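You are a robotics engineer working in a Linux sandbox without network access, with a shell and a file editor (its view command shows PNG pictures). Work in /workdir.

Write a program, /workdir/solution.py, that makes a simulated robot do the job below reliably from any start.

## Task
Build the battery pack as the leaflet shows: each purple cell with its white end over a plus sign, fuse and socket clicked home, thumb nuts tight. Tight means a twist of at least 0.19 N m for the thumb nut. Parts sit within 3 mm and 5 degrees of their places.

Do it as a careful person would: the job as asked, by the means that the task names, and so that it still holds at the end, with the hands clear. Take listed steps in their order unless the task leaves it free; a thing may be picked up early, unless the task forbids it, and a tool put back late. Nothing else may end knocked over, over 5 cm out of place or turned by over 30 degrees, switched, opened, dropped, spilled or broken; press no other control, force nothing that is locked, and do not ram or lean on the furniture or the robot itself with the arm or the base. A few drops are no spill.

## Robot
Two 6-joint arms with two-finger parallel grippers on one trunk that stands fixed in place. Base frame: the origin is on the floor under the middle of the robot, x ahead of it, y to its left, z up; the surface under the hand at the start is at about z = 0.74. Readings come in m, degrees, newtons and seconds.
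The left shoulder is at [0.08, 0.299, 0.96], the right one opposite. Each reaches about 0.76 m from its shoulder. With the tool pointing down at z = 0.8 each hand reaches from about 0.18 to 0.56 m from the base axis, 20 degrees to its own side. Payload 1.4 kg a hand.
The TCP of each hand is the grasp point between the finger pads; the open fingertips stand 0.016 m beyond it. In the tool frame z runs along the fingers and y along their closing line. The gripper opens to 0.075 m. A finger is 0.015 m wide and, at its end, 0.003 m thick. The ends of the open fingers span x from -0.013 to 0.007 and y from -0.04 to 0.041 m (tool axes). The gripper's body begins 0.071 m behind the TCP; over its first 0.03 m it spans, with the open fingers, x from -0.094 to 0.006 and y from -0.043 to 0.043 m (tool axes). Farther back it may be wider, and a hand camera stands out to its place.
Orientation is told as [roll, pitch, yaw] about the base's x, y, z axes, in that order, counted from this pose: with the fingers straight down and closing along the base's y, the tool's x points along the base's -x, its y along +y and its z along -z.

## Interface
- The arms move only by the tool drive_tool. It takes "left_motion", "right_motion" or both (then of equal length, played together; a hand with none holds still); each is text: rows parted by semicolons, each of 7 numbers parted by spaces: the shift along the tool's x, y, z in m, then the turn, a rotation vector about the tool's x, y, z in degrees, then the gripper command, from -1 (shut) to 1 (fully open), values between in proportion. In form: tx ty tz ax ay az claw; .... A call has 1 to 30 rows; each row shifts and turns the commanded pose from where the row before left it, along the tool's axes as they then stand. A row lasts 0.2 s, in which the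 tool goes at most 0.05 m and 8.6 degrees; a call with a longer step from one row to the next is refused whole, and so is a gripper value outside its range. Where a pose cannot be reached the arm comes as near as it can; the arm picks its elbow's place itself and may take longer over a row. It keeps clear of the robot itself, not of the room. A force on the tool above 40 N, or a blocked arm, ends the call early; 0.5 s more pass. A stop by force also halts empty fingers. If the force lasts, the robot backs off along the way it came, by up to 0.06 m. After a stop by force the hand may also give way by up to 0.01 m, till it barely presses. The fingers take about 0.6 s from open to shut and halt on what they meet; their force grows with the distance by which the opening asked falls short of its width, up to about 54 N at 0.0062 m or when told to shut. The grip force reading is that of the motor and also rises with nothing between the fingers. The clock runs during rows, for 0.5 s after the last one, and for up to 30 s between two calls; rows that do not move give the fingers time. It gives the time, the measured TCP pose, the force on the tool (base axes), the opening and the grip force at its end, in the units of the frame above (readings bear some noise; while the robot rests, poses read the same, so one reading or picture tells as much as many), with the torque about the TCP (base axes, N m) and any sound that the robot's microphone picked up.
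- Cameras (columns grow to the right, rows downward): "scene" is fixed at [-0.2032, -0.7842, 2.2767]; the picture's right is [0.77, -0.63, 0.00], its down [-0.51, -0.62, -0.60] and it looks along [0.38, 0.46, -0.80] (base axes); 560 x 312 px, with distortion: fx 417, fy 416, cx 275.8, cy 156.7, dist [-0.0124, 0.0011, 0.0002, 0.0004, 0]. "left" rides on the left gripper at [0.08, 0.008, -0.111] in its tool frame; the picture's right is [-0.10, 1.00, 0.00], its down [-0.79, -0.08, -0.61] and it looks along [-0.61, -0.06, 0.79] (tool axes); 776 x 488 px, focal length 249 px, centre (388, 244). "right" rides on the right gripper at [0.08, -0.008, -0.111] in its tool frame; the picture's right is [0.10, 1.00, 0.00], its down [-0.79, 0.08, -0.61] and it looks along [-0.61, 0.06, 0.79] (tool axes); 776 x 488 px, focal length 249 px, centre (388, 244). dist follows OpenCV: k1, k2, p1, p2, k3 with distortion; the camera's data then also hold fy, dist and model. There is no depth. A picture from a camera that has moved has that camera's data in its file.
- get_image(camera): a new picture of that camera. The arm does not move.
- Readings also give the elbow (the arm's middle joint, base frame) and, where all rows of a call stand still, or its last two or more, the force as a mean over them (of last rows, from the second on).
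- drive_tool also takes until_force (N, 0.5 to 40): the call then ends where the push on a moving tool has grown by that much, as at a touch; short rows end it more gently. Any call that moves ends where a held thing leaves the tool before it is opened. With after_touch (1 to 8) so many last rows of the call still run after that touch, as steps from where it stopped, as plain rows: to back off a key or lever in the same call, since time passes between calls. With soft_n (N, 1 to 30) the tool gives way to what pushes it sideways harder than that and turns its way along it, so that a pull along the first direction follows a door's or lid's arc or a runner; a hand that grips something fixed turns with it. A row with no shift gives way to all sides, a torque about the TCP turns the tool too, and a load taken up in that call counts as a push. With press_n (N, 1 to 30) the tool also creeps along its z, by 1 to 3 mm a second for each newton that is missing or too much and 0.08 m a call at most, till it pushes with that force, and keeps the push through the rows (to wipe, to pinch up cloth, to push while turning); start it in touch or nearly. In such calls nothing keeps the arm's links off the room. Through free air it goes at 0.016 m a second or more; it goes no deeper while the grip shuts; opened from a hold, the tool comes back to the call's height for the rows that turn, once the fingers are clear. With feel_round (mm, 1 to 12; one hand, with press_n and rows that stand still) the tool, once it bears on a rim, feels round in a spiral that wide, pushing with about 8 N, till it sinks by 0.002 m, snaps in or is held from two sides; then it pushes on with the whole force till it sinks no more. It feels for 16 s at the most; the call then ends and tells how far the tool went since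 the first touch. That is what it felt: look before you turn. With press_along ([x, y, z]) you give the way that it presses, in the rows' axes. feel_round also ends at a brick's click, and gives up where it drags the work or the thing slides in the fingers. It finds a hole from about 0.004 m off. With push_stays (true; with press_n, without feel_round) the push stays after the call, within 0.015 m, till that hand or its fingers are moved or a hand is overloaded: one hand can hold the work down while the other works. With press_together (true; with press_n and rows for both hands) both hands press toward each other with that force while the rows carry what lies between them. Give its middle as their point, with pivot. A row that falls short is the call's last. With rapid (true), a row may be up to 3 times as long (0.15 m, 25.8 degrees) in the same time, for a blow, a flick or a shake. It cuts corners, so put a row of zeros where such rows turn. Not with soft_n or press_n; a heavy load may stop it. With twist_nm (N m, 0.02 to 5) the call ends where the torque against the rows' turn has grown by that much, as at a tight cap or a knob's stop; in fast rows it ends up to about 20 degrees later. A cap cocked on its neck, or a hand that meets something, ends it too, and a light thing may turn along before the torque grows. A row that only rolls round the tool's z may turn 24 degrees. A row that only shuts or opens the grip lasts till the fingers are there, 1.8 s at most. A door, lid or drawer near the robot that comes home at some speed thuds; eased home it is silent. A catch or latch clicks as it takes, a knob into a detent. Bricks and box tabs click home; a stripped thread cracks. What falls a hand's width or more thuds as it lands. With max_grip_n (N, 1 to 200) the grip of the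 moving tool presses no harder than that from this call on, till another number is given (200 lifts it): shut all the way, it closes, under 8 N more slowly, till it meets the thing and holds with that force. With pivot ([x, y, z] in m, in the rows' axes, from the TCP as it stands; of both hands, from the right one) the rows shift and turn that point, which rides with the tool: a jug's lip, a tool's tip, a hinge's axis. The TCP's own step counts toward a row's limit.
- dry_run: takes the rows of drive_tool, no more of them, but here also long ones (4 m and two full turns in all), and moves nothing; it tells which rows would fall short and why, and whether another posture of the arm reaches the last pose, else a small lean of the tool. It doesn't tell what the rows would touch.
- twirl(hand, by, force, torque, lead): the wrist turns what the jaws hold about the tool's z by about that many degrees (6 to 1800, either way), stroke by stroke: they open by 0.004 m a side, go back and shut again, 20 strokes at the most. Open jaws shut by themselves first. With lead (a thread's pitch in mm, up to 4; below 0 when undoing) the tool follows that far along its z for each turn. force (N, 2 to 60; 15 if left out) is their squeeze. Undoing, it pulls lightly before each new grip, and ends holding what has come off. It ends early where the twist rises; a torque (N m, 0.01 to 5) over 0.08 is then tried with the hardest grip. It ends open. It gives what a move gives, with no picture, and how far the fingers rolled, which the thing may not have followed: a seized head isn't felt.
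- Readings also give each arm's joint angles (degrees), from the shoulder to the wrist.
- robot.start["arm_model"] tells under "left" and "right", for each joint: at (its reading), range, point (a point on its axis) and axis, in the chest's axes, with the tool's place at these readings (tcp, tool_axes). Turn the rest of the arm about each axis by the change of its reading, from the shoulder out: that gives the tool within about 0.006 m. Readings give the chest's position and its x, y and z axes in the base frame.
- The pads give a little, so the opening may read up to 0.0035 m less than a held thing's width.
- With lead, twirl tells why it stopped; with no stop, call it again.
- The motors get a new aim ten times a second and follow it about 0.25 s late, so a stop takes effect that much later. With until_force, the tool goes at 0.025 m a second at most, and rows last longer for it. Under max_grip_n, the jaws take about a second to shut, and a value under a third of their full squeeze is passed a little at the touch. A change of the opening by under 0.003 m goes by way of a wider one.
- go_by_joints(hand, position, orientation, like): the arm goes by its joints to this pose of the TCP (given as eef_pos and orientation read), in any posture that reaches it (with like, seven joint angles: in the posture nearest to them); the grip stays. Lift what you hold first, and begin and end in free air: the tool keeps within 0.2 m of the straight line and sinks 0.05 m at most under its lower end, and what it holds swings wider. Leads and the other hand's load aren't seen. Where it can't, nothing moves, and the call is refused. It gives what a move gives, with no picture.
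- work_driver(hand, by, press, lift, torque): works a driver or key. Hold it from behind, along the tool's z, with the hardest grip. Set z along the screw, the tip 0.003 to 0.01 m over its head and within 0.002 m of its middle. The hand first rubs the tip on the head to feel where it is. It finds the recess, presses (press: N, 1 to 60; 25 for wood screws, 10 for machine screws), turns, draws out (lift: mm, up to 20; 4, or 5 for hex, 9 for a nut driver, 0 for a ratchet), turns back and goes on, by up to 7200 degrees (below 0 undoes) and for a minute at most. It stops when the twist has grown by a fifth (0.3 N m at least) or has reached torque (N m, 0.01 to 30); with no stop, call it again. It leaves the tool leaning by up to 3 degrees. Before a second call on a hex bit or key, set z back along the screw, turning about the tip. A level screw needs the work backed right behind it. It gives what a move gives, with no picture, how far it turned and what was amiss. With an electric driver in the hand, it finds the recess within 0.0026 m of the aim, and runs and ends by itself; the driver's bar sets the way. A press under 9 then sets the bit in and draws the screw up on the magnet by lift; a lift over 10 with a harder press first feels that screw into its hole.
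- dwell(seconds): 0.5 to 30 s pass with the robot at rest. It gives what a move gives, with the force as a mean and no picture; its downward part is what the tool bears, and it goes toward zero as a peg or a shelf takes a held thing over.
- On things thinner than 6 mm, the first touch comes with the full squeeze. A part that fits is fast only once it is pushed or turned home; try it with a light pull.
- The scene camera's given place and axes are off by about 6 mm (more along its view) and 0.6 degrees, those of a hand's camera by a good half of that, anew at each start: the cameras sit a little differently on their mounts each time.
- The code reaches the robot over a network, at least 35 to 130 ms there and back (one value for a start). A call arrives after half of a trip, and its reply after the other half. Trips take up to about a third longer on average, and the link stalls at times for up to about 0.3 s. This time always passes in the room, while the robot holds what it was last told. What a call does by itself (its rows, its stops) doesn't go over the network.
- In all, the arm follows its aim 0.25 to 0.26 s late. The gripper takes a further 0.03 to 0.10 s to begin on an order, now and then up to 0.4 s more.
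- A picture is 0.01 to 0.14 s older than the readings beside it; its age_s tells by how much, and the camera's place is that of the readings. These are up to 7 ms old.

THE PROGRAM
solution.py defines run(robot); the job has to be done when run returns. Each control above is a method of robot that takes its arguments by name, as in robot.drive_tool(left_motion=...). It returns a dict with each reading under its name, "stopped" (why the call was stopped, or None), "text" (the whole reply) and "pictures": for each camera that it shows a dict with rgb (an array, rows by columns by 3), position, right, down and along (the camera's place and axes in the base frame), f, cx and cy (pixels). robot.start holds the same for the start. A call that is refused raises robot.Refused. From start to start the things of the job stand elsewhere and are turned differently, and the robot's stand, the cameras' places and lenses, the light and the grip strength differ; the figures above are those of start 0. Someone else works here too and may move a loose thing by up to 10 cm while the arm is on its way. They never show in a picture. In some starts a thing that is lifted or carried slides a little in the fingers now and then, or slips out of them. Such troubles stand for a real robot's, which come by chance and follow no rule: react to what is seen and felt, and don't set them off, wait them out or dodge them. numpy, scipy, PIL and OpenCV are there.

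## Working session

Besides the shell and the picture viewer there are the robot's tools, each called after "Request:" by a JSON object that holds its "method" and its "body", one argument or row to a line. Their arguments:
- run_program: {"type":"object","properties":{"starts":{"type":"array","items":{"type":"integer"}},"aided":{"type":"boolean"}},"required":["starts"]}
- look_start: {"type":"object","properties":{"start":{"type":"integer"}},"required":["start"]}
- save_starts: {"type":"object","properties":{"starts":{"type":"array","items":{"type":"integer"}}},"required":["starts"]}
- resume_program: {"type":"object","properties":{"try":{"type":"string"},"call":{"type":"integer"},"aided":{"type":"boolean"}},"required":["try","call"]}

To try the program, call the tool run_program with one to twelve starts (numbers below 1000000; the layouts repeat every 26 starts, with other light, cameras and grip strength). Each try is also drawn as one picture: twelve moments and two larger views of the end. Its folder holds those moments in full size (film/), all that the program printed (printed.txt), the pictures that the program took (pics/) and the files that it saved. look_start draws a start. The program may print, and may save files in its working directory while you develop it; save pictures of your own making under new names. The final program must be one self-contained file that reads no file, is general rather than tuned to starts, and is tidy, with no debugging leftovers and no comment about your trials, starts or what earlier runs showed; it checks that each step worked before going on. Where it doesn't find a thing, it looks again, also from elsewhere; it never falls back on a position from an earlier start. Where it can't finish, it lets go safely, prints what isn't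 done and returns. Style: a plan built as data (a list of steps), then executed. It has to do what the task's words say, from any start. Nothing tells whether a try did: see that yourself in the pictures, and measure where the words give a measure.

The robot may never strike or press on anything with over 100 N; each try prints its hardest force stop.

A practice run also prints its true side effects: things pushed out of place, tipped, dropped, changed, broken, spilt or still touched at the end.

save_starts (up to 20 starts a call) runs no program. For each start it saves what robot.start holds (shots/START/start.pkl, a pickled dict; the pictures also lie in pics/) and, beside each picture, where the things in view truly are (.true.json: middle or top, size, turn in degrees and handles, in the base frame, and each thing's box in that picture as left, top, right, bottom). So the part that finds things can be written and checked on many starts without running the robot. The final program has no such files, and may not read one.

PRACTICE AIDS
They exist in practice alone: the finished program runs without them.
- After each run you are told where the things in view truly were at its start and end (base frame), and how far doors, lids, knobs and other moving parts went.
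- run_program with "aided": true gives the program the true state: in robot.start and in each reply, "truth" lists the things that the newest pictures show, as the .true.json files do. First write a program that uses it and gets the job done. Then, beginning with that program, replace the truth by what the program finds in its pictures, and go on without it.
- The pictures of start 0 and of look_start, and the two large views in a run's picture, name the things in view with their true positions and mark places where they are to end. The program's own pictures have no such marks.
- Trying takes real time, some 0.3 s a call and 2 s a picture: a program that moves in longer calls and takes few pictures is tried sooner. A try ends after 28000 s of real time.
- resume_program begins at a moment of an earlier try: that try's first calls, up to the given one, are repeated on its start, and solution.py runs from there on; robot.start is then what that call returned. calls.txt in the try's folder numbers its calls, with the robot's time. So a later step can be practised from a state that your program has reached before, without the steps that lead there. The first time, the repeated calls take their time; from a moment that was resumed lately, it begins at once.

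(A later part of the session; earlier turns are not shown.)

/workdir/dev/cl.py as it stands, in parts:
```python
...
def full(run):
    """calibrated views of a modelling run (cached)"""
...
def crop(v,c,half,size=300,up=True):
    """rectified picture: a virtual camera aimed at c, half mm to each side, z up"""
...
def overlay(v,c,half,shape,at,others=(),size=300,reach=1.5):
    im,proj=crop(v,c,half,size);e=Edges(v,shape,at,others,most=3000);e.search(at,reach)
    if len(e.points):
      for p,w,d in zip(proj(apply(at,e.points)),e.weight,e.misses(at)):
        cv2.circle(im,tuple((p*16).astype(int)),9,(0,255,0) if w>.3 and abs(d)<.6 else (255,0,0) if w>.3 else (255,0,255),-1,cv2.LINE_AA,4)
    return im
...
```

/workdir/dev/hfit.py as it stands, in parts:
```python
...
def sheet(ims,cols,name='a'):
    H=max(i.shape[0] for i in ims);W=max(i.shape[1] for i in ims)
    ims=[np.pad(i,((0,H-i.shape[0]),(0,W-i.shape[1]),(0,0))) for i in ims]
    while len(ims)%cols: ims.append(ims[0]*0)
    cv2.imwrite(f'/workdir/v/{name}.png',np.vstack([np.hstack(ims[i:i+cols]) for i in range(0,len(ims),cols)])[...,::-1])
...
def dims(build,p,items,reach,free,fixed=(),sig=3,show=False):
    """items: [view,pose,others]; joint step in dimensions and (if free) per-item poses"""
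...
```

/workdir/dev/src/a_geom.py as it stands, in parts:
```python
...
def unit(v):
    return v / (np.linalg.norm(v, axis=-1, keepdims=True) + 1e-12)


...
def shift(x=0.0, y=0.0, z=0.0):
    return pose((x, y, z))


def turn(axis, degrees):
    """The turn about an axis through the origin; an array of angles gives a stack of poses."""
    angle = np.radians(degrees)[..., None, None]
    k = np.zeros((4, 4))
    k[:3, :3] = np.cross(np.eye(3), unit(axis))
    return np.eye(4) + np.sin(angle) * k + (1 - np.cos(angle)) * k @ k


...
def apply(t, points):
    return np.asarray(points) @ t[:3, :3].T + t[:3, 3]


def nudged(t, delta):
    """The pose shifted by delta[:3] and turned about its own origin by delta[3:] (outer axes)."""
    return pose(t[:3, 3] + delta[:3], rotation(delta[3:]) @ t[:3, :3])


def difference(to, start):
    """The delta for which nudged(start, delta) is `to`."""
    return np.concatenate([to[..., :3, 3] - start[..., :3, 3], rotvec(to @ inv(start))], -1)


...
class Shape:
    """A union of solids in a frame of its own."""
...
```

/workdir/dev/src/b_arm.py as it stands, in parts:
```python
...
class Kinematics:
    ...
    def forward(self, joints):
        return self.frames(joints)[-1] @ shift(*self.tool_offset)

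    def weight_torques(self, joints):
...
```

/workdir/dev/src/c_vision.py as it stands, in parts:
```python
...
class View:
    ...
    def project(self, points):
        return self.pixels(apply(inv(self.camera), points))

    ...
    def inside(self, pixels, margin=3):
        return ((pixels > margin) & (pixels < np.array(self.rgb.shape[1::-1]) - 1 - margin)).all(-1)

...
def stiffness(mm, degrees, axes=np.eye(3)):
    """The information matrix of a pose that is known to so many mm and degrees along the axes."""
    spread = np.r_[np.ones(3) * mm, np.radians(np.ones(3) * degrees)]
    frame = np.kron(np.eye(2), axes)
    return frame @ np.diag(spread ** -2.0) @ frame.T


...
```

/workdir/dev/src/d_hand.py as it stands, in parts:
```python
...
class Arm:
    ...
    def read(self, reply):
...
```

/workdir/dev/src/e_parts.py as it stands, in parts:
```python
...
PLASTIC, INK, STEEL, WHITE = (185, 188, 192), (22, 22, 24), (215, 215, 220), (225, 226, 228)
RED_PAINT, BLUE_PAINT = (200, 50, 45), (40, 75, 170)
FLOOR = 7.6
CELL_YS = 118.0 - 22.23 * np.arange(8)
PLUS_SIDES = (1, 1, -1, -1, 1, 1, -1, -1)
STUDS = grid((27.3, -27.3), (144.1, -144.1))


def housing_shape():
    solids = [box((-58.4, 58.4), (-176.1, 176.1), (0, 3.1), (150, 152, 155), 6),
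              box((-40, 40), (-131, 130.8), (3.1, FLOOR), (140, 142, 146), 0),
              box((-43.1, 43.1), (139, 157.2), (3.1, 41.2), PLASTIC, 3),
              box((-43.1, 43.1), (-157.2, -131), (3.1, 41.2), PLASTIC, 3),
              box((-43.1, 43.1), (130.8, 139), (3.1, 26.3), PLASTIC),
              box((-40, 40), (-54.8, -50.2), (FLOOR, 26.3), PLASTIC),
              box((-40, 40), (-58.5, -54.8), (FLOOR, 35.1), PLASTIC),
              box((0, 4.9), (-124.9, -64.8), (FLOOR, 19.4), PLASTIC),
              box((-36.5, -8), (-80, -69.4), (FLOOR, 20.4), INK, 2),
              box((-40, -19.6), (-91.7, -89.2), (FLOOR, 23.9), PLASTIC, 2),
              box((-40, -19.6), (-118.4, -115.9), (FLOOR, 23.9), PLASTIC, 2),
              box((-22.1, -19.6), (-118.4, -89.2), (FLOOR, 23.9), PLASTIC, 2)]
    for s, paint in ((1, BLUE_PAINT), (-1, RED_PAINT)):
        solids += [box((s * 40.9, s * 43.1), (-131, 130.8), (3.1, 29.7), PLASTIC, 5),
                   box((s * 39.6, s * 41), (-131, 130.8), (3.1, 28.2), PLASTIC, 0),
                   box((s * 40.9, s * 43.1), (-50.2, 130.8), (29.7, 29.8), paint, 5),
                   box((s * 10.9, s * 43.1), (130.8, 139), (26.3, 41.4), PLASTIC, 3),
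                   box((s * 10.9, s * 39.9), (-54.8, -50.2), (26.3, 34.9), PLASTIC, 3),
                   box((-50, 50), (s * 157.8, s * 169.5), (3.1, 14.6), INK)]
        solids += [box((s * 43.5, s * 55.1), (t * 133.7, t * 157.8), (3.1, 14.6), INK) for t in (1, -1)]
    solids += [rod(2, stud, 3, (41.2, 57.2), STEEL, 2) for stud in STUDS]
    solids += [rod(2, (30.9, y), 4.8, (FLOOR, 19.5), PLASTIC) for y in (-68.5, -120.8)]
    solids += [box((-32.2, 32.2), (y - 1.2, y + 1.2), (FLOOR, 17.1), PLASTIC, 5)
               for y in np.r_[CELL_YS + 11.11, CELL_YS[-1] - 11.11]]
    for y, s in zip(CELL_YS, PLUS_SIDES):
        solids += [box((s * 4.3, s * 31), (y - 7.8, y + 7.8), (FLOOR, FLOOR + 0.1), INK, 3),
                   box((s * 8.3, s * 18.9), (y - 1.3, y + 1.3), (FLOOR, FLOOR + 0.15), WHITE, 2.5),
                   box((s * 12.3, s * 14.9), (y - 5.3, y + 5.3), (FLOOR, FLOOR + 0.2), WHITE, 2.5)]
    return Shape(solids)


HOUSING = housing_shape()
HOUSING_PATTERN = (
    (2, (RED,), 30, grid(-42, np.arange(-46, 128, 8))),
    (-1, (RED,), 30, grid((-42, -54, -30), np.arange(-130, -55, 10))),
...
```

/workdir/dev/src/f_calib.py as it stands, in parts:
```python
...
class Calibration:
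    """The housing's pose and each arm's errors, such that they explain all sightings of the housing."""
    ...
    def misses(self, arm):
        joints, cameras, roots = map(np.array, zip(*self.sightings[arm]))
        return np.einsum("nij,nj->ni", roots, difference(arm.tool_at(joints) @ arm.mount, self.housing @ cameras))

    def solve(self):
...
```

View /workdir/v/a.png

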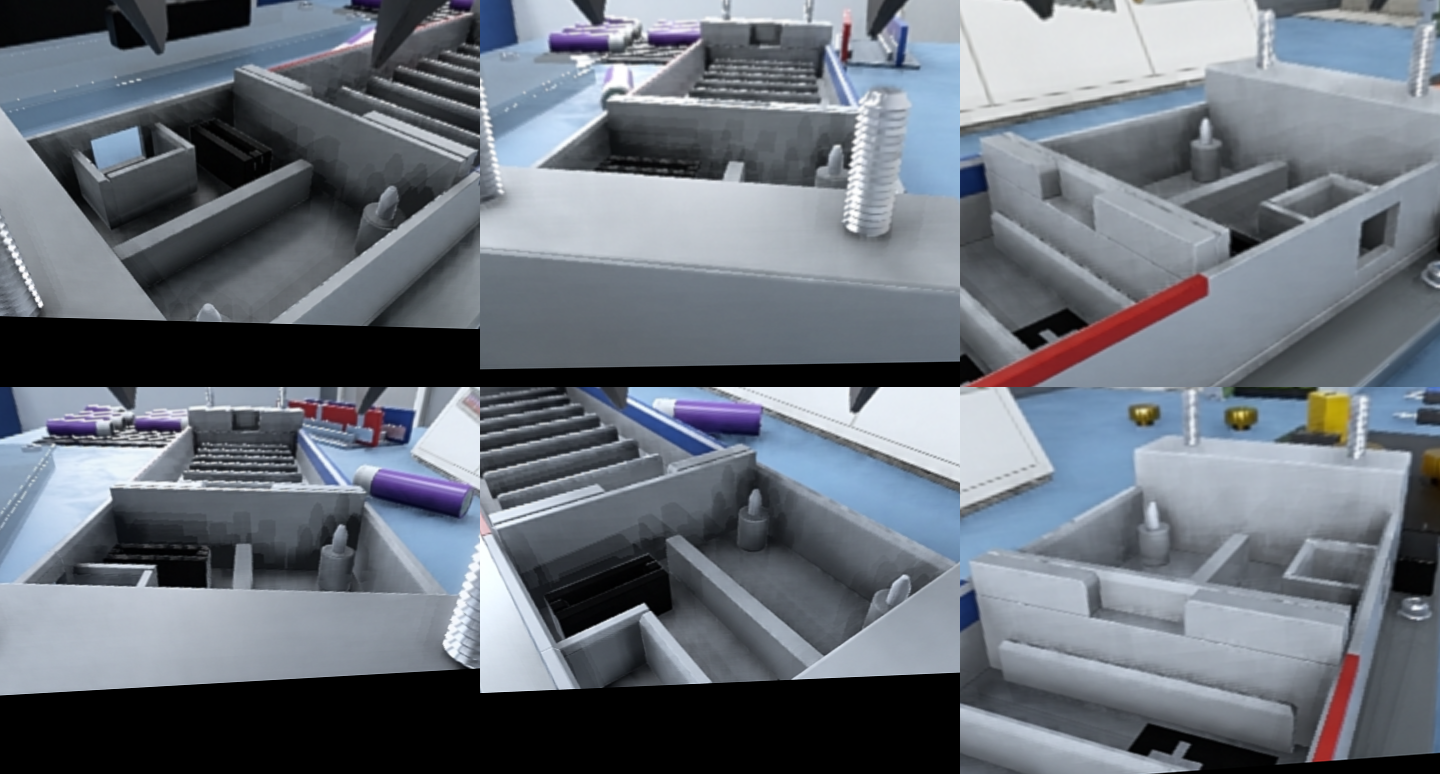

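```bash
cd /workdir/dev; cat > h2.py <<'E'
from cl import *
from types import SimpleNamespace as NS
P=dict(BW=58.4,BL=176.1,zb=3.1,zf=7.6,W=43.1,wi=39.6,yl=139,L=157.2,ze=41.2,yr=-131,yn=130.8,znb=26.3,p0=-50.2,p1=-54.8,p2=-58.5,zp2=35.1,zp=34.9,zn=41.4,nx=10.9,pxw=39.9,
 bx0=0,bx1=4.9,b0=-64.8,b1=-124.9,zbr=19.4,fx0=-8,fx1=-36.5,f0=-69.4,f1=-80,zh=20.4,k0=-89.2,k1=-118.4,kt=2.5,kx=-19.6,zk=23.9,zw=29.7,sx=27.3,sy=144.1,sr=3,zs=57.2,
 px=30.9,py0=-68.5,py1=-120.8,sor=4,zso=19.5,zpin=26,rx=32.2,rh=1.2,zr=17.1,c0=118,pitch=22.23,l0=4.3,l1=31,lw=7.8,pc=13.6,pl=5.3,pw=1.3,j0=157.8,j1=169.5,jx=50,zj=14.6,jx0=43.5,jx1=55.1,jy=133.7,wy0=-97,wy1=-110,wz0=11,wz1=23,zpaint=27.5,pi=39.6)
def housing(p):
    p=NS(**p);G=PLASTIC
    S=[box((-p.BW,p.BW),(-p.BL,p.BL),(0,p.zb),(150,152,155),6),box((-40,40),(p.yr,p.yn),(p.zb,p.zf),(120,122,126),0),
       box((-p.W,p.W),(p.yl,p.L),(p.zb,p.ze),G,3),box((-p.W,p.W),(-p.L,p.yr),(p.zb,p.ze),G,3),box((-p.W,p.W),(p.yn,p.yl),(p.zb,p.znb),G),
       box((-p.pxw,p.pxw),(p.p1,p.p0),(p.zf,p.znb),G),box((-p.pxw,p.pxw),(p.p2,p.p1),(p.zf,p.zp2),G),box((p.bx0,p.bx1),(p.b1,p.b0),(p.zf,p.zbr),G),
       box((p.fx1,p.fx0),(p.f1,p.f0),(p.zf,p.zh),INK,2),box((-40,p.kx),(p.k0-p.kt,p.k0),(p.zf,p.zk),G,2),box((-40,p.kx),(p.k1,p.k1+p.kt),(p.zf,p.zk),G,2),box((p.kx-p.kt,p.kx),(p.k1,p.k0),(p.zf,p.zk),G,2)]
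    for s,c in((1,BLUE_PAINT),(-1,RED_PAINT)):
        S+=[box((s*p.wi,s*p.W),(p.yr,p.yn),(p.zb,p.zw),G,5),box((s*(p.wi-.1),s*(p.W+.1)),(p.p0,p.yn),(p.zpaint,p.zw+.1),c,5),
            box((s*p.nx,s*p.W),(p.yn,p.yl),(p.znb,p.zn),G,3),box((s*p.nx,s*p.pxw),(p.p1,p.p0),(p.znb,p.zp),G,3),box((-p.jx,p.jx),(s*p.j0,s*p.j1),(p.zb,p.zj),INK)]
        for t in(1,-1): S+=[box((s*p.jx0,s*p.jx1),(t*p.jy,t*p.j0),(p.zb,p.zj),INK),rod(2,(s*p.sx,t*p.sy),p.sr,(p.ze,p.zs),STEEL,2)]
    S+=[rod(2,(p.px,y),p.sor,(p.zf,p.zso),G,2) for y in(p.py0,p.py1)]+[rod(2,(p.px,y),1.4,(p.zso,p.zpin),(235,235,235),1.5) for y in(p.py0,p.py1)]
    S+=[box((-p.W-.1,-p.W),(p.wy1,p.wy0),(p.wz0,p.wz1),(90,90,92),2)]
    for i in range(9): y=p.c0+p.pitch*(.5-i);S+=[box((-p.rx,p.rx),(y-p.rh,y+p.rh),(p.zf,p.zr),G,5)]
    for i,s in enumerate(PLUS_SIDES):
        y=p.c0-p.pitch*i
        S+=[box((s*p.l0,s*p.l1),(y-p.lw,y+p.lw),(p.zf,p.zf+.1),INK,3),box((s*(p.pc-p.pl),s*(p.pc+p.pl)),(y-p.pw,y+p.pw),(p.zf,p.zf+.15),WHITE,2.5),box((s*(p.pc-p.pw),s*(p.pc+p.pw)),(y-p.pl,y+p.pl),(p.zf,p.zf+.2),WHITE,2.5)]
    return Shape(S)
if __name__=='__main__':
    items=[]
    for r in('015_start5','015_start4'):
        arms,V,H=full(r)
        W=[v for v in V if v.sighting];W.sort(key=lambda v:np.linalg.norm(v.camera[:3,3]-H[:3,3]))
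        items+=[[v,v.camera@inv(v.sighting[0]),()] for v in W[:26]]
    p=P
    for r in(3,2.5,2,1.5,1.5): p=dims(housing,p,items,r,stiffness(1,.3),fixed=('zf','sy','pi'),show=r==1.5)
    pickle.dump(p,open('h2.pkl','wb'));sh=housing(p)
    sheet([overlay(v,apply(a,(0,y,20)),(85,55),sh,a,size=720) for (v,a,_),y in zip([items[k] for k in(3,10,30,38)],[np.sign((inv(items[k][1])@items[k][0].camera)[1,3]+1e-3)*70 for k in(3,10,30,38)])],2)
E
time python h2.py
```

```text
share 0.597 n 40496 step 1.77
share 0.630 n 40888 step 0.32
share 0.640 n 40996 step 0.13
share 0.643 n 41021 step 0.10
BW=58.41 BL=176.17 zb=3.09 W=42.88 wi=39.83 yl=139.11 L=157.17 ze=41.40 yr=-131.03 yn=130.93 znb=26.46 p0=-50.07 p1=-54.78 p2=-58.31 zp2=34.86 zp=34.76 zn=41.58 nx=10.81 pxw=39.88 bx0=0.04 bx1=4.94 b0=-64.60 b1=-124.75(0.2) zbr=19.53 fx0=-7.94 fx1=-36.40 f0=-69.20 f1=-80.03 zh=20.28 k0=-89.20 k1=-118.30 kt=2.17 kx=-19.55 zk=23.85 zw=29.76 sx=27.21 sr=2.94 zs=57.44 px=31.10 py0=-68.37 py1=-120.65 sor=4.79 zso=19.34 zpin=26.73 rx=32.42 rh=1.25 zr=17.39 c0=118.20 pitch=22.22 l0=4.16 l1=31.06 lw=7.92 pc=13.65 pl=5.25 pw=1.19 j0=157.98 j1=169.48 jx=49.98 zj=15.12 jx0=43.51 jx1=55.04 jy=133.70 wy0=-95.66 wy1=-109.55(0.8) wz0=11.00(3.0) wz1=25.11 zpaint=26.98
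share 0.643 n 41017 step 0.11
BW=58.40 BL=176.19 zb=3.06 W=42.87 wi=39.84 yl=139.12 L=157.17 ze=41.40 yr=-131.04 yn=130.94 znb=26.46 p0=-50.07 p1=-54.78 p2=-58.31 zp2=34.85 zp=34.75 zn=41.58 nx=10.82 pxw=39.88 bx0=0.04 bx1=4.94 b0=-64.59 b1=-124.75(0.2) zbr=19.52 fx0=-7.94 fx1=-36.40 f0=-69.19 f1=-80.03 zh=20.27 k0=-89.21 k1=-118.31 kt=2.16 kx=-19.55 zk=23.84 zw=29.76 sx=27.20 sr=2.94 zs=57.45 px=31.11 py0=-68.37 py1=-120.66 sor=4.81 zso=19.33 zpin=26.83 rx=32.40 rh=1.24 zr=17.42 c0=118.22 pitch=22.23 l0=4.16 l1=31.06 lw=7.92 pc=13.65 pl=5.24 pw=1.19 j0=158.00 j1=169.47 jx=49.99 zj=15.13 jx0=43.52 jx1=55.04 jy=133.67 wy0=-95.63 wy1=-109.57(0.8) wz0=11.00(3.0) wz1=25.10 zpaint=26.96
real	0m41.178s
user	1m0.155s
sys	0m0.644s
```

View /workdir/v/a.png

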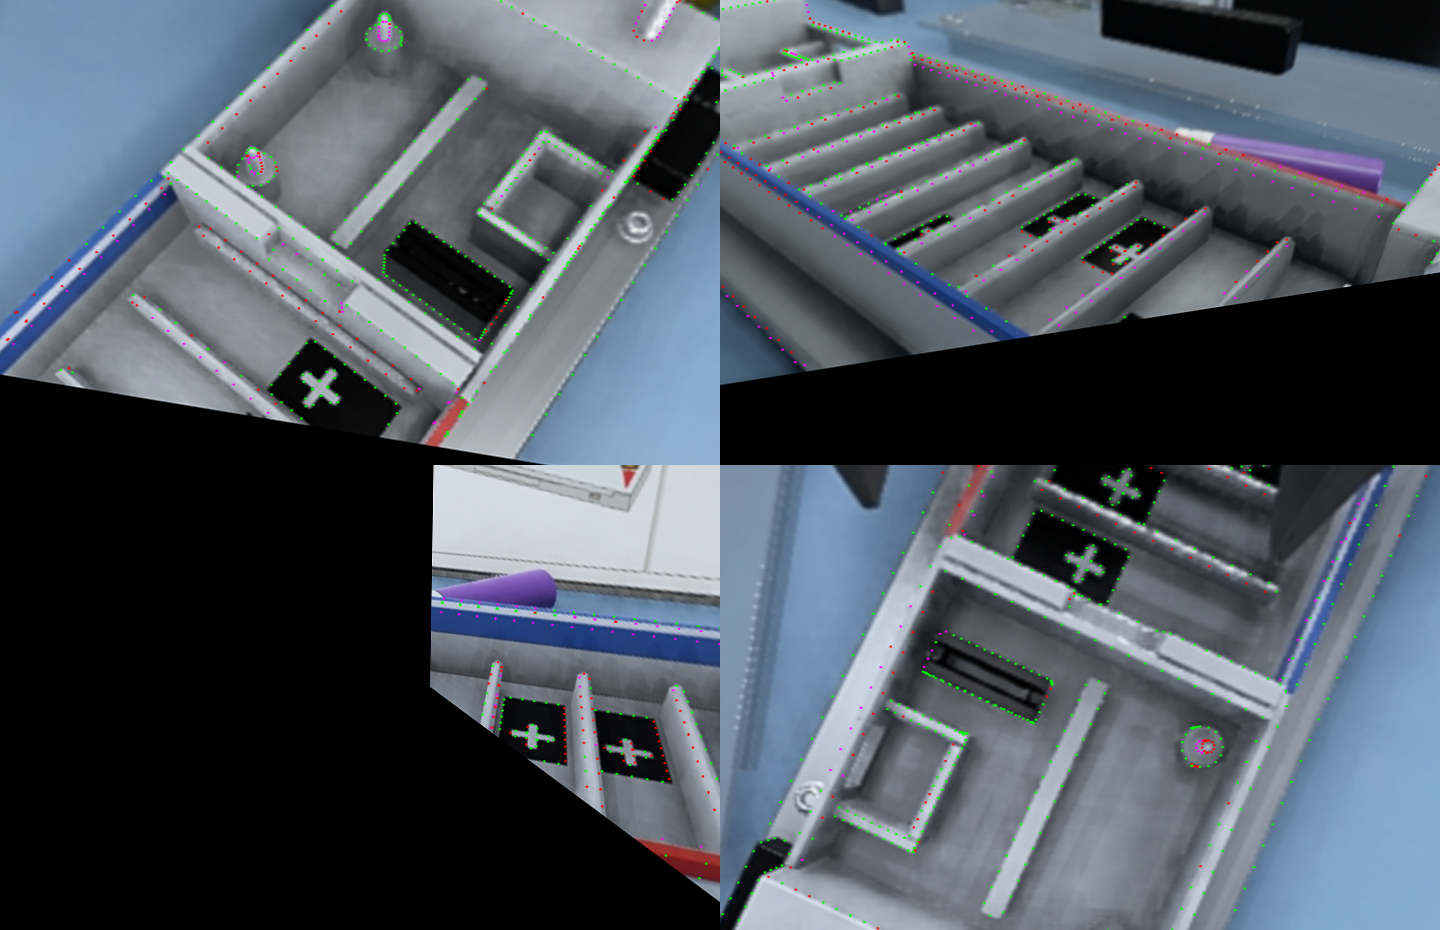

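```bash
cd /workdir/dev; cat > q.py <<'E'
from cl import *
ims=[]
D=[full(r) for r in('015_start5','015_start4')]
for n,h in(('fuse',30),('output socket',30),('thumb nut',24),('control board',44)):
  for k,(arms,V,H) in enumerate(D):
    W=[v for v in V if v.tag[0]==n];W.sort(key=lambda v:np.linalg.norm(v.camera[:3,3]-v.tag[1]))
    for v in W[:3]: ims.append(crop(v,v.tag[1]+[[-1,0,-1],[0,8,-7]][k],h,240)[0])
sheet(ims,6)
E
python q.py
```

```text
(no output)
```

View /workdir/v/a.png

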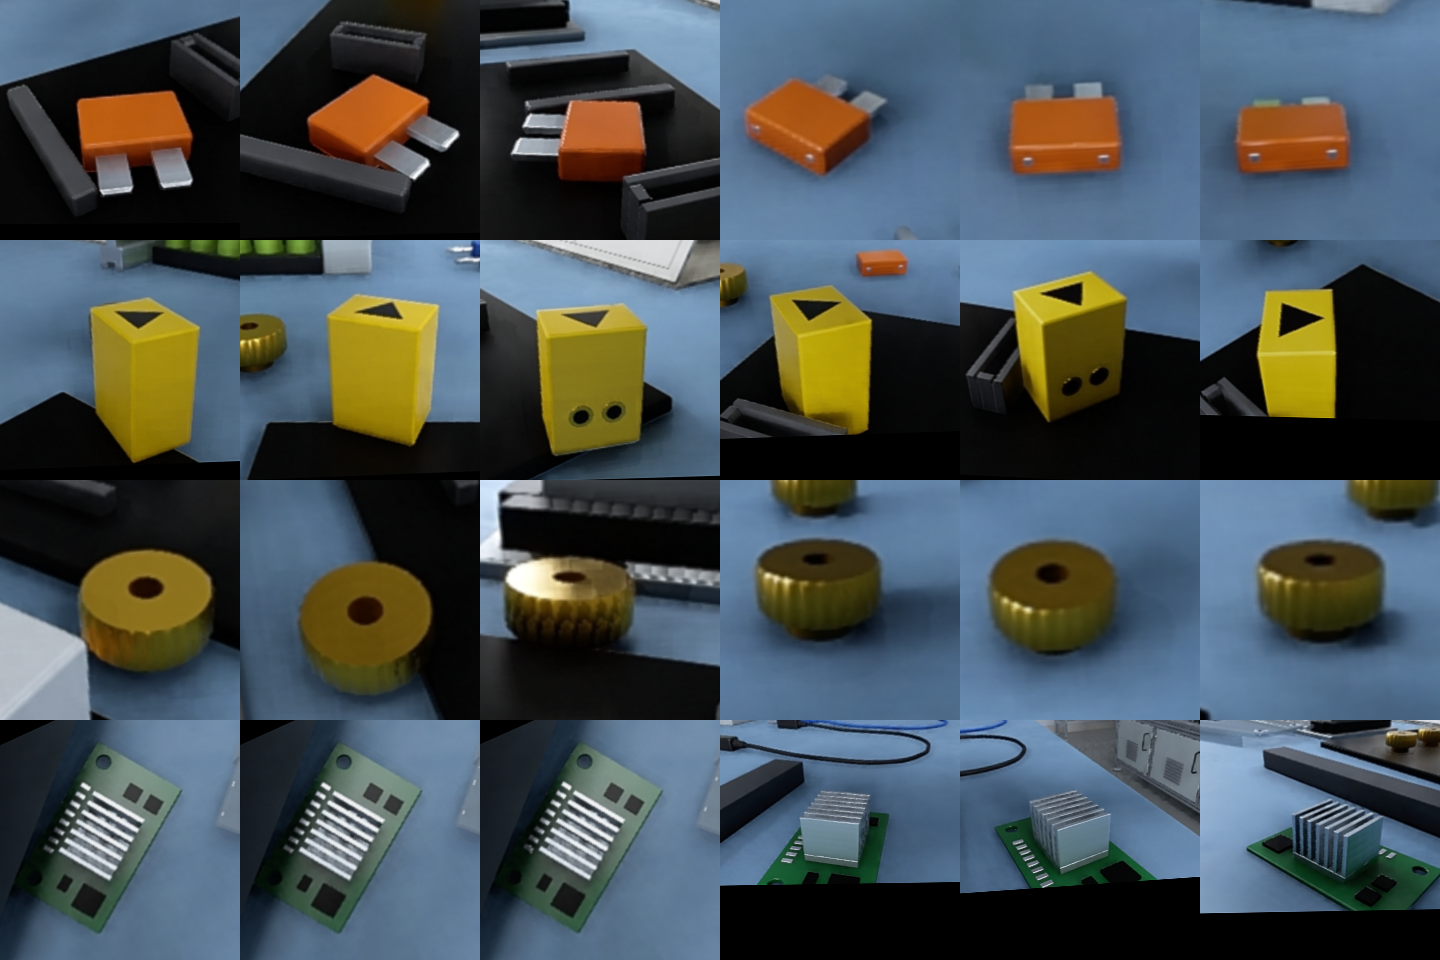

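```bash
cd /workdir/dev; cat > q.py <<'E'
from cl import *
ims=[]
D=[full(r) for r in('015_start5','015_start4')]
def pick(k,n,idx,h,dc=0):
    arms,V,H=D[k];W=[v for v in V if v.tag[0]==n]
    for i in idx: v=W[i];ims.append(crop(v,v.tag[1]+[[-1,0,-1],[0,8,-7]][k]+dc,h,360)[0])
pick(1,'pack lid',(0,2,6,13),(75,50));pick(1,'hold-down bar',(0,3),(60,40));pick(0,'plates',(0,2,3,4),(105,70));pick(0,'tray',(1,3),(105,70));pick(0,'mat',(0,2,4),(120,80));pick(1,'mat',(1,),(120,80))
sheet(ims,4)
E
python q.py
```

```text
(no output)
```

View /workdir/v/a.png

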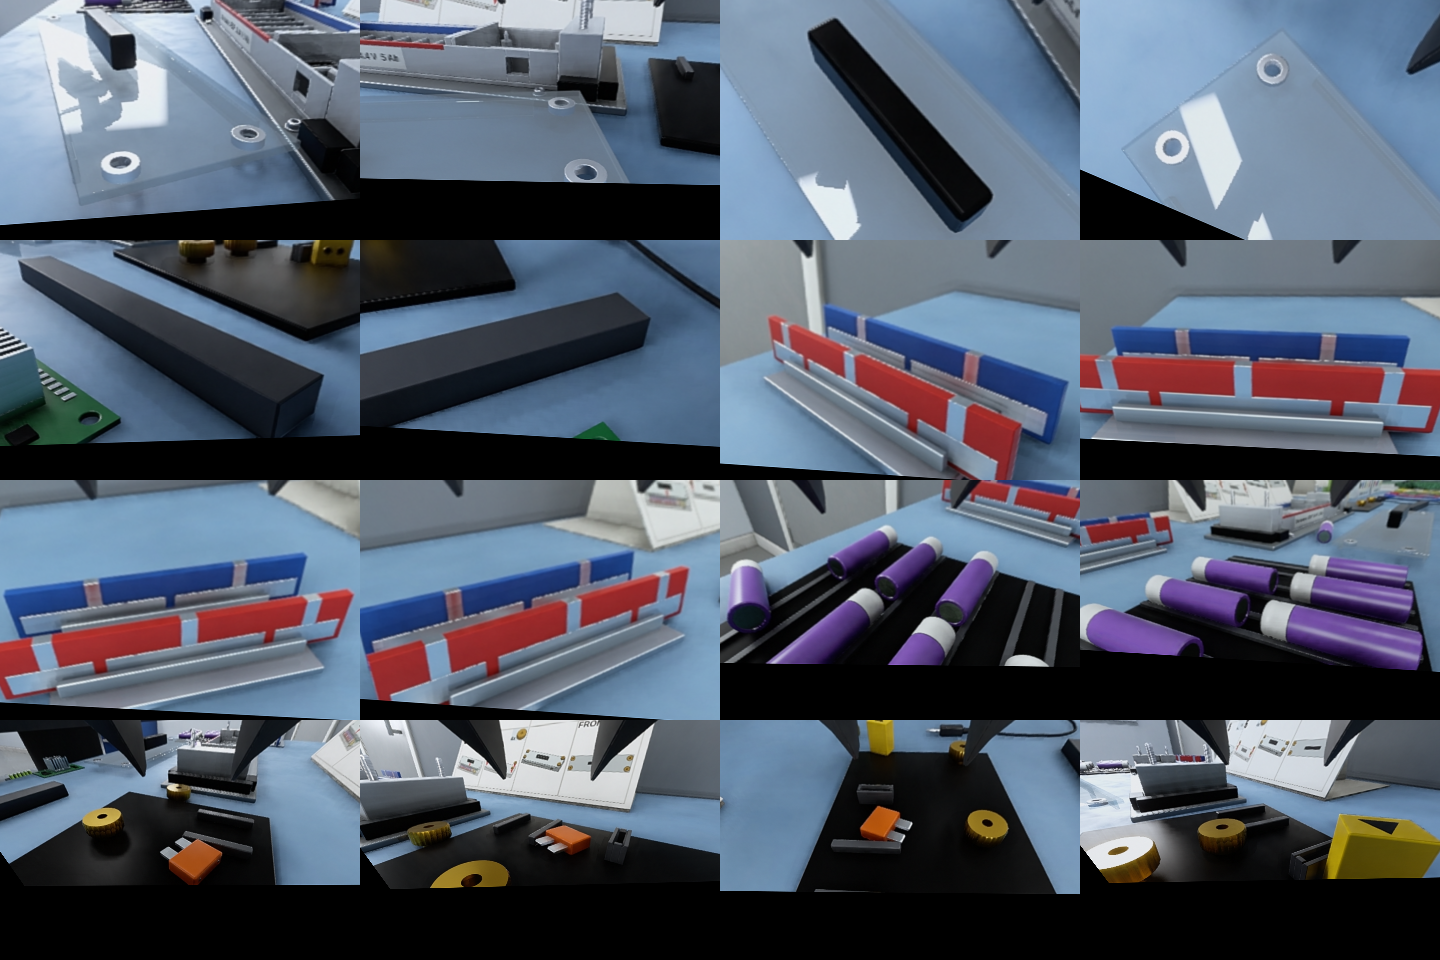

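```bash
cd /workdir/dev; cat > q.py <<'E'
from cl import *
ims=[]
arms,V,H=full('015_start5')
for c in((488,329,21),(532,325,21)):
    c=np.array(c,float);n=turn(Z,-5)[:3,0]
    W=[v for v in V if v.inside(v.project(c),20) and apply(inv(v.camera),c)[2]>0];W.sort(key=lambda v:-unit(v.camera[:3,3]-c)@n)
    for v in W[:2]: ims.append(crop(v,c,(105,60),480)[0]);print(v.camera[:3,3])
# leaflet, rectified
best=sorted(V,key=lambda v:np.linalg.norm(v.camera[:3,3]-[600,120,130])+200*(1-v.camera[0,2]))
ims2=[crop(v,np.array([600,y,150.]),(130,130),640)[0] for v,y in((best[0],130),(sorted(V,key=lambda v:np.linalg.norm(v.camera[:3,3]-[600,-60,130])+200*(1-v.camera[0,2]))[0],-80))]
sheet(ims,2);sheet(ims2,2,'b')
E
python q.py
```

```text
[514.69 -50.07 146.39]
[ 485.38 -226.06   85.04]
[514.69 -50.07 146.39]
[ 485.38 -226.06   85.04]
```

View /workdir/v/a.png

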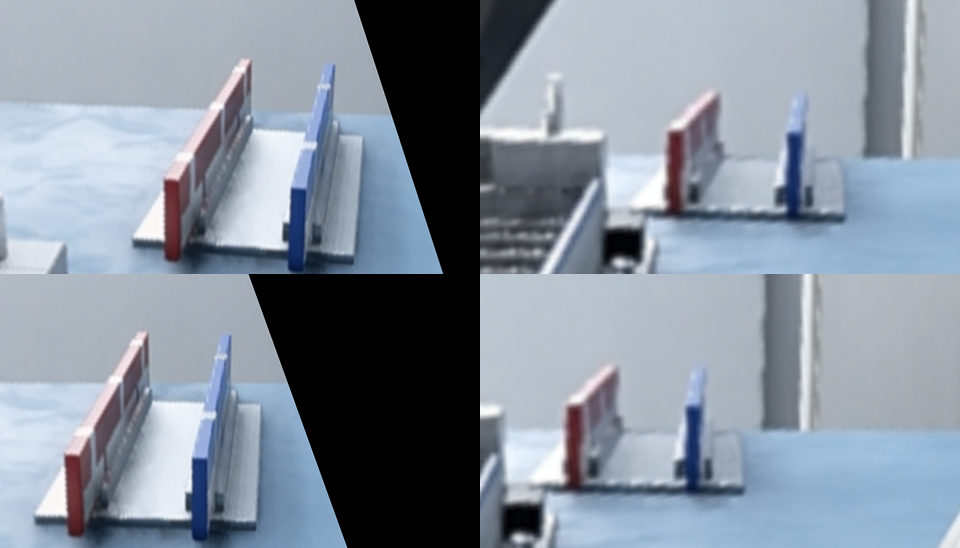

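View /workdir/v/b.png

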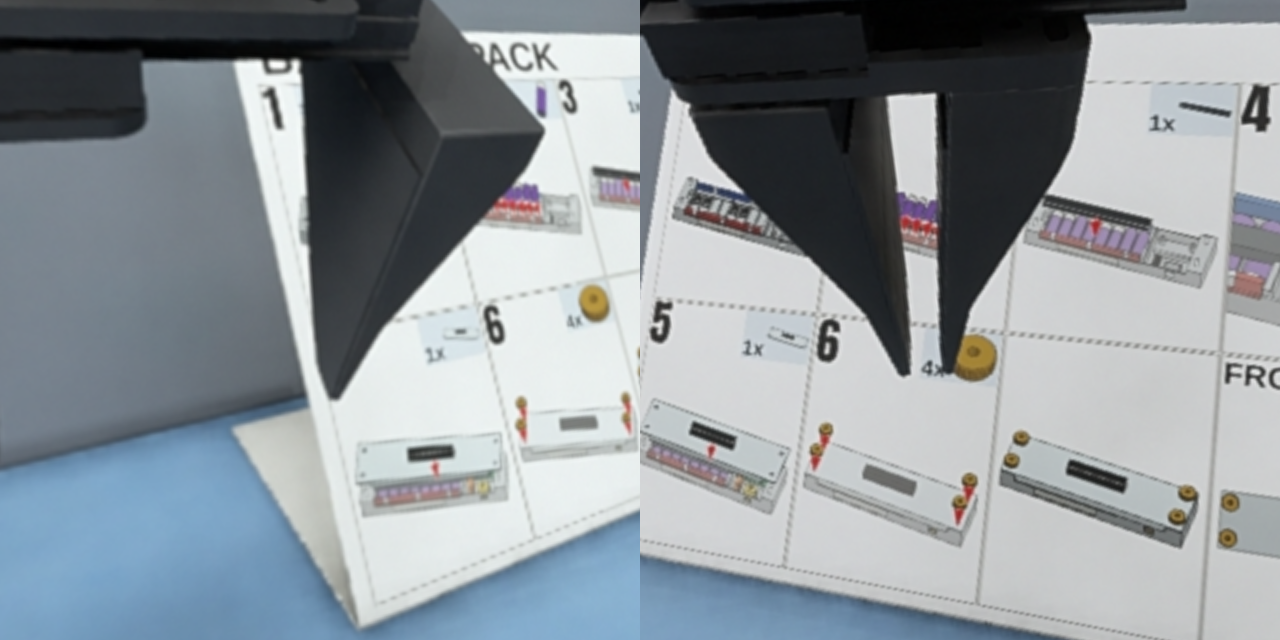

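```bash
cd /workdir/dev; python - <<'E'
s=open('h2.py').read()
s=s.replace("zpaint=27.5,pi=39.6)","zpaint=27.5,pi=40.9,zband=20,zb2=28,pinr=1.4)")
s=s.replace("""S+=[box((s*p.wi,s*p.W),(p.yr,p.yn),(p.zb,p.zw),G,5),box((s*(p.wi-.1),s*(p.W+.1)),(p.p0,p.yn),(p.zpaint,p.zw+.1),c,5),""",
"""S+=[box((s*p.pi,s*p.W),(p.yr,p.yn),(p.zb,p.zw),G,5),box((s*p.wi,s*41),(p.yr,p.yn),(p.zb,28.2),G,0),box((s*p.pi,s*(p.W+.1)),(p.p0,p.yn),(p.zpaint,p.zw+.1),c,5),box((s*(p.wi-.1),s*p.wi),(p.p0,p.yn),(p.zband,p.zb2),c,5),""")
s=s.replace("fixed=('zf','sy','pi'),show=r==1.5","fixed=('zf','sy'),show=r==1.4").replace("1.5,1.5): p=","1.5,1.4): p=").replace("rod(2,(p.px,y),1.4,(p.zso,p.zpin),(235,235,235),1.5)","rod(2,(p.px,y),1.4,(p.zso,p.zpin),G,0)")
s=s.replace("S+=[box((-p.W-.1,-p.W),(p.wy1,p.wy0),(p.wz0,p.wz1),(90,90,92),2)]","")
s=s.replace("for k in(3,10,30,38)","for k in(10,16,30,35)").replace("for k in (3,10,30,38)","for k in(10,16,30,35)").replace("(85,55),sh,a,size=720","(70,40),sh,a,size=600")
open('h2.py','w').write(s)
E
python h2.py
cat > c2.py <<'E'
from cl import *
from scipy.optimize import least_squares
def study(run):
    arms,V,H=full(run);out=[]
    D={a:[(v.joints,v.sighting[0],s_) for v in V if v.arm is a and v.sighting for s_ in [np.linalg.cholesky(np.linalg.inv(Calibration.WOBBLE)@v.sighting[1]*.5+(np.linalg.inv(Calibration.WOBBLE)@v.sighting[1]).T*.5).T]] for a in arms.values()}
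    D={a:[np.array(x) for x in zip(*d)] for a,d in D.items()};m0={a:a.mount for a in D}
    names=['off','give','mount','play','gain','base','len']
    def res(x,use,raw=False):
        h=nudged(H,x[:6]*[1,1,1,.01,.01,.01]);R=[x[3:5]*.57/.1];O=[]
        for k,(a,(q,c,w)) in enumerate(D.items()):
            p=dict(zip(names,x[7+k*42:49+k*42].reshape(7,6)*np.array([n in use for n in names])[:,None]));tq=a.model.weight_torques(q)
            qq=q+p['off']+p['give']*tq+p['play']*np.tanh(tq/.03)+p['gain']*q/100
            links=list(a.model.links);a.model.links=[l@shift(z=p['len'][i]) if 2<=i<=4 else l for i,l in enumerate(links)]
            T=a.model.forward(qq)@nudged(m0[a],p['mount']*[1,1,1,.01,.01,.01]);a.model.links=links
            T=shift(*a.model.foot)@nudged(np.eye(4),p['base']*[1,1,1,.01,.01,.01])@shift(*-a.model.foot)@T
            cc=c.copy();cc[:,:3,3]*=1+x[6]/100*('scale' in use);d=difference(T,h@cc);O.append(d)
            R+=[np.einsum('nij,nj->ni',w,d).ravel(),p['off']/3,p['give']/1,p['mount']/.3,p['play']/1,p['gain']/2,p['base']/2,p['len']/3]
        return np.vstack(O) if raw else np.concatenate(R+[x*1e-3])
    for use in(['off','give','mount'],['off','give','mount','scale'],['off','give','mount','scale','play'],['off','give','mount','scale','gain'],['off','give','mount','scale','base'],['off','give','mount','scale','len']):
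        s=least_squares(res,np.zeros(91),args=(use,),loss='soft_l1',f_scale=2,max_nfev=8);d=res(s.x,use,True)
        print(use[-1],round(s.cost),'H',H[:3,3]+s.x[:3],'sc %.2f'%s.x[6],1.48*np.median(np.abs(d),0)*[1,1,1,57,57,57])
        k=names.index(use[-1]) if use[-1] in names else 1
        print('     ',*[s.x[7+j*42:49+j*42].reshape(7,6)[k] for j in(0,1)])
study(sys.argv[1])
E
(python c2.py 015_start4 > /tmp/o4 & python c2.py 015_start5 >/tmp/o5; wait); cat /tmp/o4 /tmp/o5
```

```text
share 0.652 n 41215 step 0.56
share 0.683 n 41530 step 0.16
share 0.691 n 41492 step 0.05
share 0.694 n 41501 step 0.05
share 0.693 n 41420 step 0.04
BW=58.40 BL=176.24 zb=2.93 W=42.91 wi=39.84 yl=139.10 L=157.16 ze=41.37 yr=-131.02 yn=130.94 znb=26.46 p0=-50.02 p1=-54.71 p2=-58.26 zp2=34.81 zp=34.70 zn=41.54 nx=10.74 pxw=39.98 bx0=0.00 bx1=4.91 b0=-64.57 b1=-124.76(0.2) zbr=19.51 fx0=-7.98 fx1=-36.43 f0=-69.18 f1=-80.01 zh=20.25 k0=-89.18 k1=-118.29 kt=2.16 kx=-19.59 zk=23.78 zw=29.70 sx=27.23 sr=2.94 zs=57.43 px=31.05 py0=-68.24 py1=-120.64 sor=4.78 zso=19.47 zpin=26.00(3.0) rx=32.39 rh=1.21 zr=17.45 c0=118.21 pitch=22.22 l0=4.19 l1=31.03 lw=7.91 pc=13.63 pl=5.25 pw=1.19 j0=158.02 j1=169.49 jx=50.01 zj=15.11 jx0=43.56 jx1=55.03 jy=133.66 wy0=-97.00(3.0) wy1=-110.00(3.0) wz0=11.00(3.0) wz1=23.00(3.0) zpaint=26.86 pi=40.85 zband=20.56 zb2=28.01 pinr=1.40(3.0)
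mount 633 H [ 563.04 -121.38   -7.53] sc -0.00 [1.47 1.96 1.6  0.26 0.3  0.27]
      [-0.1   0.29 -0.24  0.51  0.52  0.21] [ 0.41 -0.6  -0.22  0.11  0.14 -0.68]
scale 652 H [ 562.69 -121.39   -7.46] sc -0.42 [1.45 1.58 1.43 0.26 0.3  0.28]
      [-0.    0.14  0.04  1.11  0.21  0.01] [-0.    0.03  0.04  0.5   0.35  0.  ]
play 624 H [ 562.67 -121.32   -7.47] sc -0.35 [1.17 1.45 1.46 0.25 0.26 0.28]
      [0.   0.43 0.11 0.74 0.49 0.17] [-0.    0.3   0.03  0.04  0.17  0.08]
gain 675 H [ 562.77 -121.44   -7.47] sc -0.31 [1.59 1.96 1.44 0.25 0.34 0.27]
      [-0.55  0.15 -0.33  0.62 -0.02 -0.64] [ 0.03 -0.24  0.15 -0.33 -0.26 -0.11]
base 2452 H [ 563.33 -121.26   -7.35] sc -0.24 [5.17 3.44 5.75 0.5  1.56 0.46]
      [ 0.03  0.06  0.03  0.05 -0.08  0.29] [ 0.01  0.01 -0.05 -0.48 -0.01  0.72]
len 649 H [ 562.74 -121.37   -7.48] sc -0.41 [1.46 1.65 1.4  0.25 0.3  0.28]
      [-0.   -0.    0.18  0.19 -0.09 -0.  ] [-0.   -0.    0.    0.39  0.    0.  ]
mount 1835 H [408.52  19.28  -1.49] sc -0.00 [2.66 4.28 1.31 0.39 0.55 0.48]
      [ 0.1   0.32 -0.42  0.12  0.42 -0.13] [ 0.55 -0.97 -0.28  0.51  0.32 -1.91]
scale 1864 H [408.7   19.25  -1.29] sc -0.57 [3.99 2.58 2.21 0.56 0.8  0.39]
      [-0.    0.03  0.22  0.21  0.06  0.  ] [-0.    0.01  0.28  0.02  0.04  0.  ]
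play 1832 H [408.69  19.25  -1.29] sc -0.55 [4.16 2.5  1.89 0.62 0.8  0.41]
      [0.   0.08 0.06 0.18 0.16 0.02] [-0.   -0.06  0.05  0.16  0.13  0.08]
gain 1824 H [408.69  19.26  -1.28] sc -0.55 [4.16 2.74 2.18 0.55 0.8  0.38]
      [-0.09 -0.03  0.07  0.3  -0.08 -0.18] [ 0.19  0.01  0.03  0.14 -0.06  0.04]
base 1796 H [408.69  19.28  -1.28] sc -0.59 [3.85 2.46 2.19 0.55 0.84 0.34]
      [ 0.11  0.04  0.1   0.12 -0.13  0.11] [ 0.03 -0.09  0.02 -0.35 -0.29  0.58]
len 1860 H [408.7   19.25  -1.28] sc -0.56 [4.02 2.59 2.2  0.55 0.78 0.39]
      [-0.   -0.    0.1   0.02 -0.08  0.  ] [ 0.    0.    0.02  0.   -0.01  0.  ]
```

```bash
cd /workdir/dev; python - <<'E'
p='src/e_parts.py';s=open(p).read()
a=s.index('def housing_shape');b=s.index('HOUSING = ')
s=s[:a]+'''def housing_shape():
    solids = [box((-58.4, 58.4), (-176.2, 176.2), (0, 3), (150, 152, 155), 6),
              box((-40, 40), (-131, 130.9), (3, FLOOR), (120, 122, 126), 0),
              box((-42.9, 42.9), (139.1, 157.2), (3, 41.4), PLASTIC, 3),
              box((-42.9, 42.9), (-157.2, -131), (3, 41.4), PLASTIC, 3),
              box((-42.9, 42.9), (130.9, 139.1), (3, 26.5), PLASTIC),
              box((-40, 40), (-54.7, -50), (FLOOR, 26.5), PLASTIC),
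              box((-40, 40), (-58.3, -54.7), (FLOOR, 34.8), PLASTIC),
              box((0, 4.9), (-124.8, -64.6), (FLOOR, 19.5), PLASTIC),
              box((-36.4, -8), (-80, -69.2), (FLOOR, 20.3), INK, 2),
              box((-40, -19.6), (-91.4, -89.2), (FLOOR, 23.8), PLASTIC, 2),
              box((-40, -19.6), (-118.3, -116.1), (FLOOR, 23.8), PLASTIC, 2),
              box((-21.8, -19.6), (-118.3, -89.2), (FLOOR, 23.8), PLASTIC, 2)]
    for s, paint in ((1, BLUE_PAINT), (-1, RED_PAINT)):
        solids += [box((s * 40.9, s * 42.9), (-131, 130.9), (3, 29.7), PLASTIC, 5),
                   box((s * 39.8, s * 41), (-131, 130.9), (3, 28.2), PLASTIC, 0),
                   box((s * 40.9, s * 43), (-50, 130.9), (26.9, 29.8), paint, 5),
                   box((s * 39.7, s * 39.8), (-50, 130.9), (20.6, 28), paint, 5),
                   box((s * 10.8, s * 42.9), (130.9, 139.1), (26.5, 41.5), PLASTIC, 3),
                   box((s * 10.8, s * 40), (-54.7, -50), (26.5, 34.7), PLASTIC, 3),
                   box((-50, 50), (s * 158, s * 169.5), (3, 15.1), INK)]
        solids += [box((s * 43.5, s * 55), (t * 133.7, t * 158), (3, 15.1), INK) for t in (1, -1)]
    solids += [rod(2, stud, 2.95, (41.4, 57.4), STEEL, 2) for stud in STUDS]
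    for y in (-68.3, -120.6):
        solids += [rod(2, (31, y), 4.8, (FLOOR, 19.5), PLASTIC, 2), rod(2, (31, y), 1.8, (19.5, 27), PLASTIC, 0)]
    solids += [box((-32.4, 32.4), (y - 1.2, y + 1.2), (FLOOR, 17.4), PLASTIC, 5)
               for y in np.r_[CELL_YS + 11.11, CELL_YS[-1] - 11.11]]
    for y, s in zip(CELL_YS, PLUS_SIDES):
        solids += [box((s * 4.2, s * 31), (y - 7.9, y + 7.9), (FLOOR, FLOOR + 0.1), INK, 3),
                   box((s * 8.4, s * 18.9), (y - 1.2, y + 1.2), (FLOOR, FLOOR + 0.15), WHITE, 2.5),
                   box((s * 12.4, s * 14.8), (y - 5.3, y + 5.3), (FLOOR, FLOOR + 0.2), WHITE, 2.5)]
    return Shape(solids)


'''+s[b:]
s=s.replace("118.0 - 22.23 *","118.2 - 22.22 *").replace("(27.3, -27.3)","(27.25, -27.25)")
open(p,'w').write(s)
s=open('c2.py').read()
s=s.replace("s=least_squares(res,np.zeros(91),args=(use,),loss='soft_l1',f_scale=2,max_nfev=8);","s=gn(lambda x:res(x,use),np.zeros(91));")
s=s.replace("def study","""from types import SimpleNamespace as NS
def gn(f,x):
    for it in range(5):
        r=f(x);J=np.array([(f(x+d*1e-4)-r)/1e-4 for d in np.eye(len(x))]).T;w=1/np.sqrt(1+(r/2)**2) if it else np.ones(len(r))
        x=x-np.linalg.solve((J.T*w)@J,(J.T*w)@r)
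    return NS(x=x,cost=(4*(np.sqrt(1+(f(x)/2)**2)-1)).sum())
def study""")
open('c2.py','w').write(s)
E
rm /tmp/cal_*; export OMP_NUM_THREADS=1 OPENBLAS_NUM_THREADS=1; (python c2.py 015_start4 > /tmp/o4 & python c2.py 015_start5 >/tmp/o5; wait); cat /tmp/o4 /tmp/o5
```

```text
H [ 569.64 -122.64   -6.41] 1.38 16.9
left 5 [ 1.75  0.5  -0.49  2.57  0.54  1.56] [0.   0.1  0.09 0.94 0.85 0.  ] [ 0.1   0.06  0.04  0.02 -0.05  0.01] 1.18
right 12 [ 1.4   1.14 -1.28 -0.33  0.7  -3.2 ] [0.   0.03 0.05 0.36 0.87 0.  ] [ 0.35 -0.02  0.25 -0.01 -0.22 -0.  ] 1.13
[ 564.14 -122.88   -7.78] [(15, np.float64(1.46)), (52, np.float64(1.59))]
mount 316 H [ 562.59 -121.69  -10.85] sc 0.00 [1.15 1.33 0.94 0.13 0.2  0.2 ]
      [ 1.01  0.33 -0.06  0.08 -0.05 -0.34] [ 0.71 -0.18 -0.04  0.04  0.12  0.17]
scale 274 H [ 560.37 -121.24   -9.73] sc -0.66 [0.91 1.2  0.92 0.13 0.2  0.22]
      [ 0.   -0.01  0.41  0.36  1.42 -0.  ] [ 0.    0.06  0.02  0.58  0.84 -0.05]
play 266 H [ 560.32 -121.06   -9.95] sc -0.67 [0.99 1.17 0.95 0.14 0.2  0.2 ]
      [ 0.    0.16 -0.13  0.18  0.18 -0.11] [ 0.    0.05  0.04  0.03  0.14 -0.87]
gain 264 H [ 559.81 -122.21   -9.6 ] sc -0.86 [0.89 1.19 0.99 0.13 0.2  0.2 ]
      [-0.6  -0.78 -0.23  0.48 -1.45 -0.13] [-0.03 -0.39 -0.44 -0.34 -0.69 -0.05]
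base 261 H [ 561.24 -119.86   -4.8 ] sc -0.68 [0.79 1.15 0.94 0.12 0.17 0.21]
      [ 0.27 -0.47 -2.78  0.52 -0.31  0.38] [-0.27  0.47  2.78  0.18 -0.6   0.41]
len 266 H [ 559.54 -120.07  -10.97] sc -0.74 [0.78 1.15 0.79 0.14 0.16 0.21]
      [ 0.    0.   -2.49  0.12  3.46  0.  ] [ 0.    0.   -0.58  0.14 -0.17  0.  ]

H [410.95  20.49  -4.46] 0.54 15.6
left 9 [ 0.76  0.14  0.27  1.37 -0.17  0.4 ] [ 0.    0.03  0.09  0.76  0.79 -0.  ] [ 0.09 -0.01  0.05 -0.   -0.05 -0.01] 0.86
right 9 [ 0.81  0.32  0.06  0.58  0.31 -5.13] [0.   0.03 0.06 0.65 0.84 0.  ] [ 0.16 -0.02  0.1  -0.01 -0.09 -0.  ] 1.5
[408.85  19.19  -0.37] [(37, np.float64(1.48)), (47, np.float64(1.42))]
mount 350 H [408.09  19.78  -1.44] sc 0.00 [0.76 1.17 0.73 0.18 0.23 0.19]
      [ 0.35  0.32 -0.3  -0.06  0.02 -0.37] [ 1.    0.03 -0.02  0.02  0.12 -0.11]
scale 343 H [407.46  19.75  -1.16] sc -0.25 [0.87 1.11 0.72 0.18 0.21 0.18]
      [ 0.    0.03 -0.02  0.65  1.43  0.05] [ 0.    0.05 -0.05  0.7   0.7  -0.07]
play 329 H [407.37  19.75  -1.33] sc -0.28 [0.82 1.07 0.75 0.17 0.19 0.17]
      [0.   0.04 0.   0.14 0.03 0.53] [ 0.    0.02  0.02  0.11  0.12 -0.58]
gain 307 H [408.11  19.89  -0.42] sc -0.08 [0.7  1.03 0.75 0.14 0.18 0.15]
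      [ 0.03 -0.3   0.71  0.08 -0.6  -0.13] [ 0.05 -1.05  0.69  0.7  -0.79 -0.15]
base 270 H [406.82  20.69   0.88] sc -0.72 [0.5  0.92 0.71 0.12 0.15 0.18]
      [-0.25 -2.2  -0.02  0.2   0.39  0.15] [ 0.25  2.2   0.02  0.22 -0.91  0.18]
len 311 H [408.77  19.92  -1.31] sc -0.00 [0.69 0.99 0.7  0.15 0.18 0.17]
      [0.   0.   1.53 1.89 0.32 0.  ] [0.   0.   1.92 1.99 0.74 0.  ]
```

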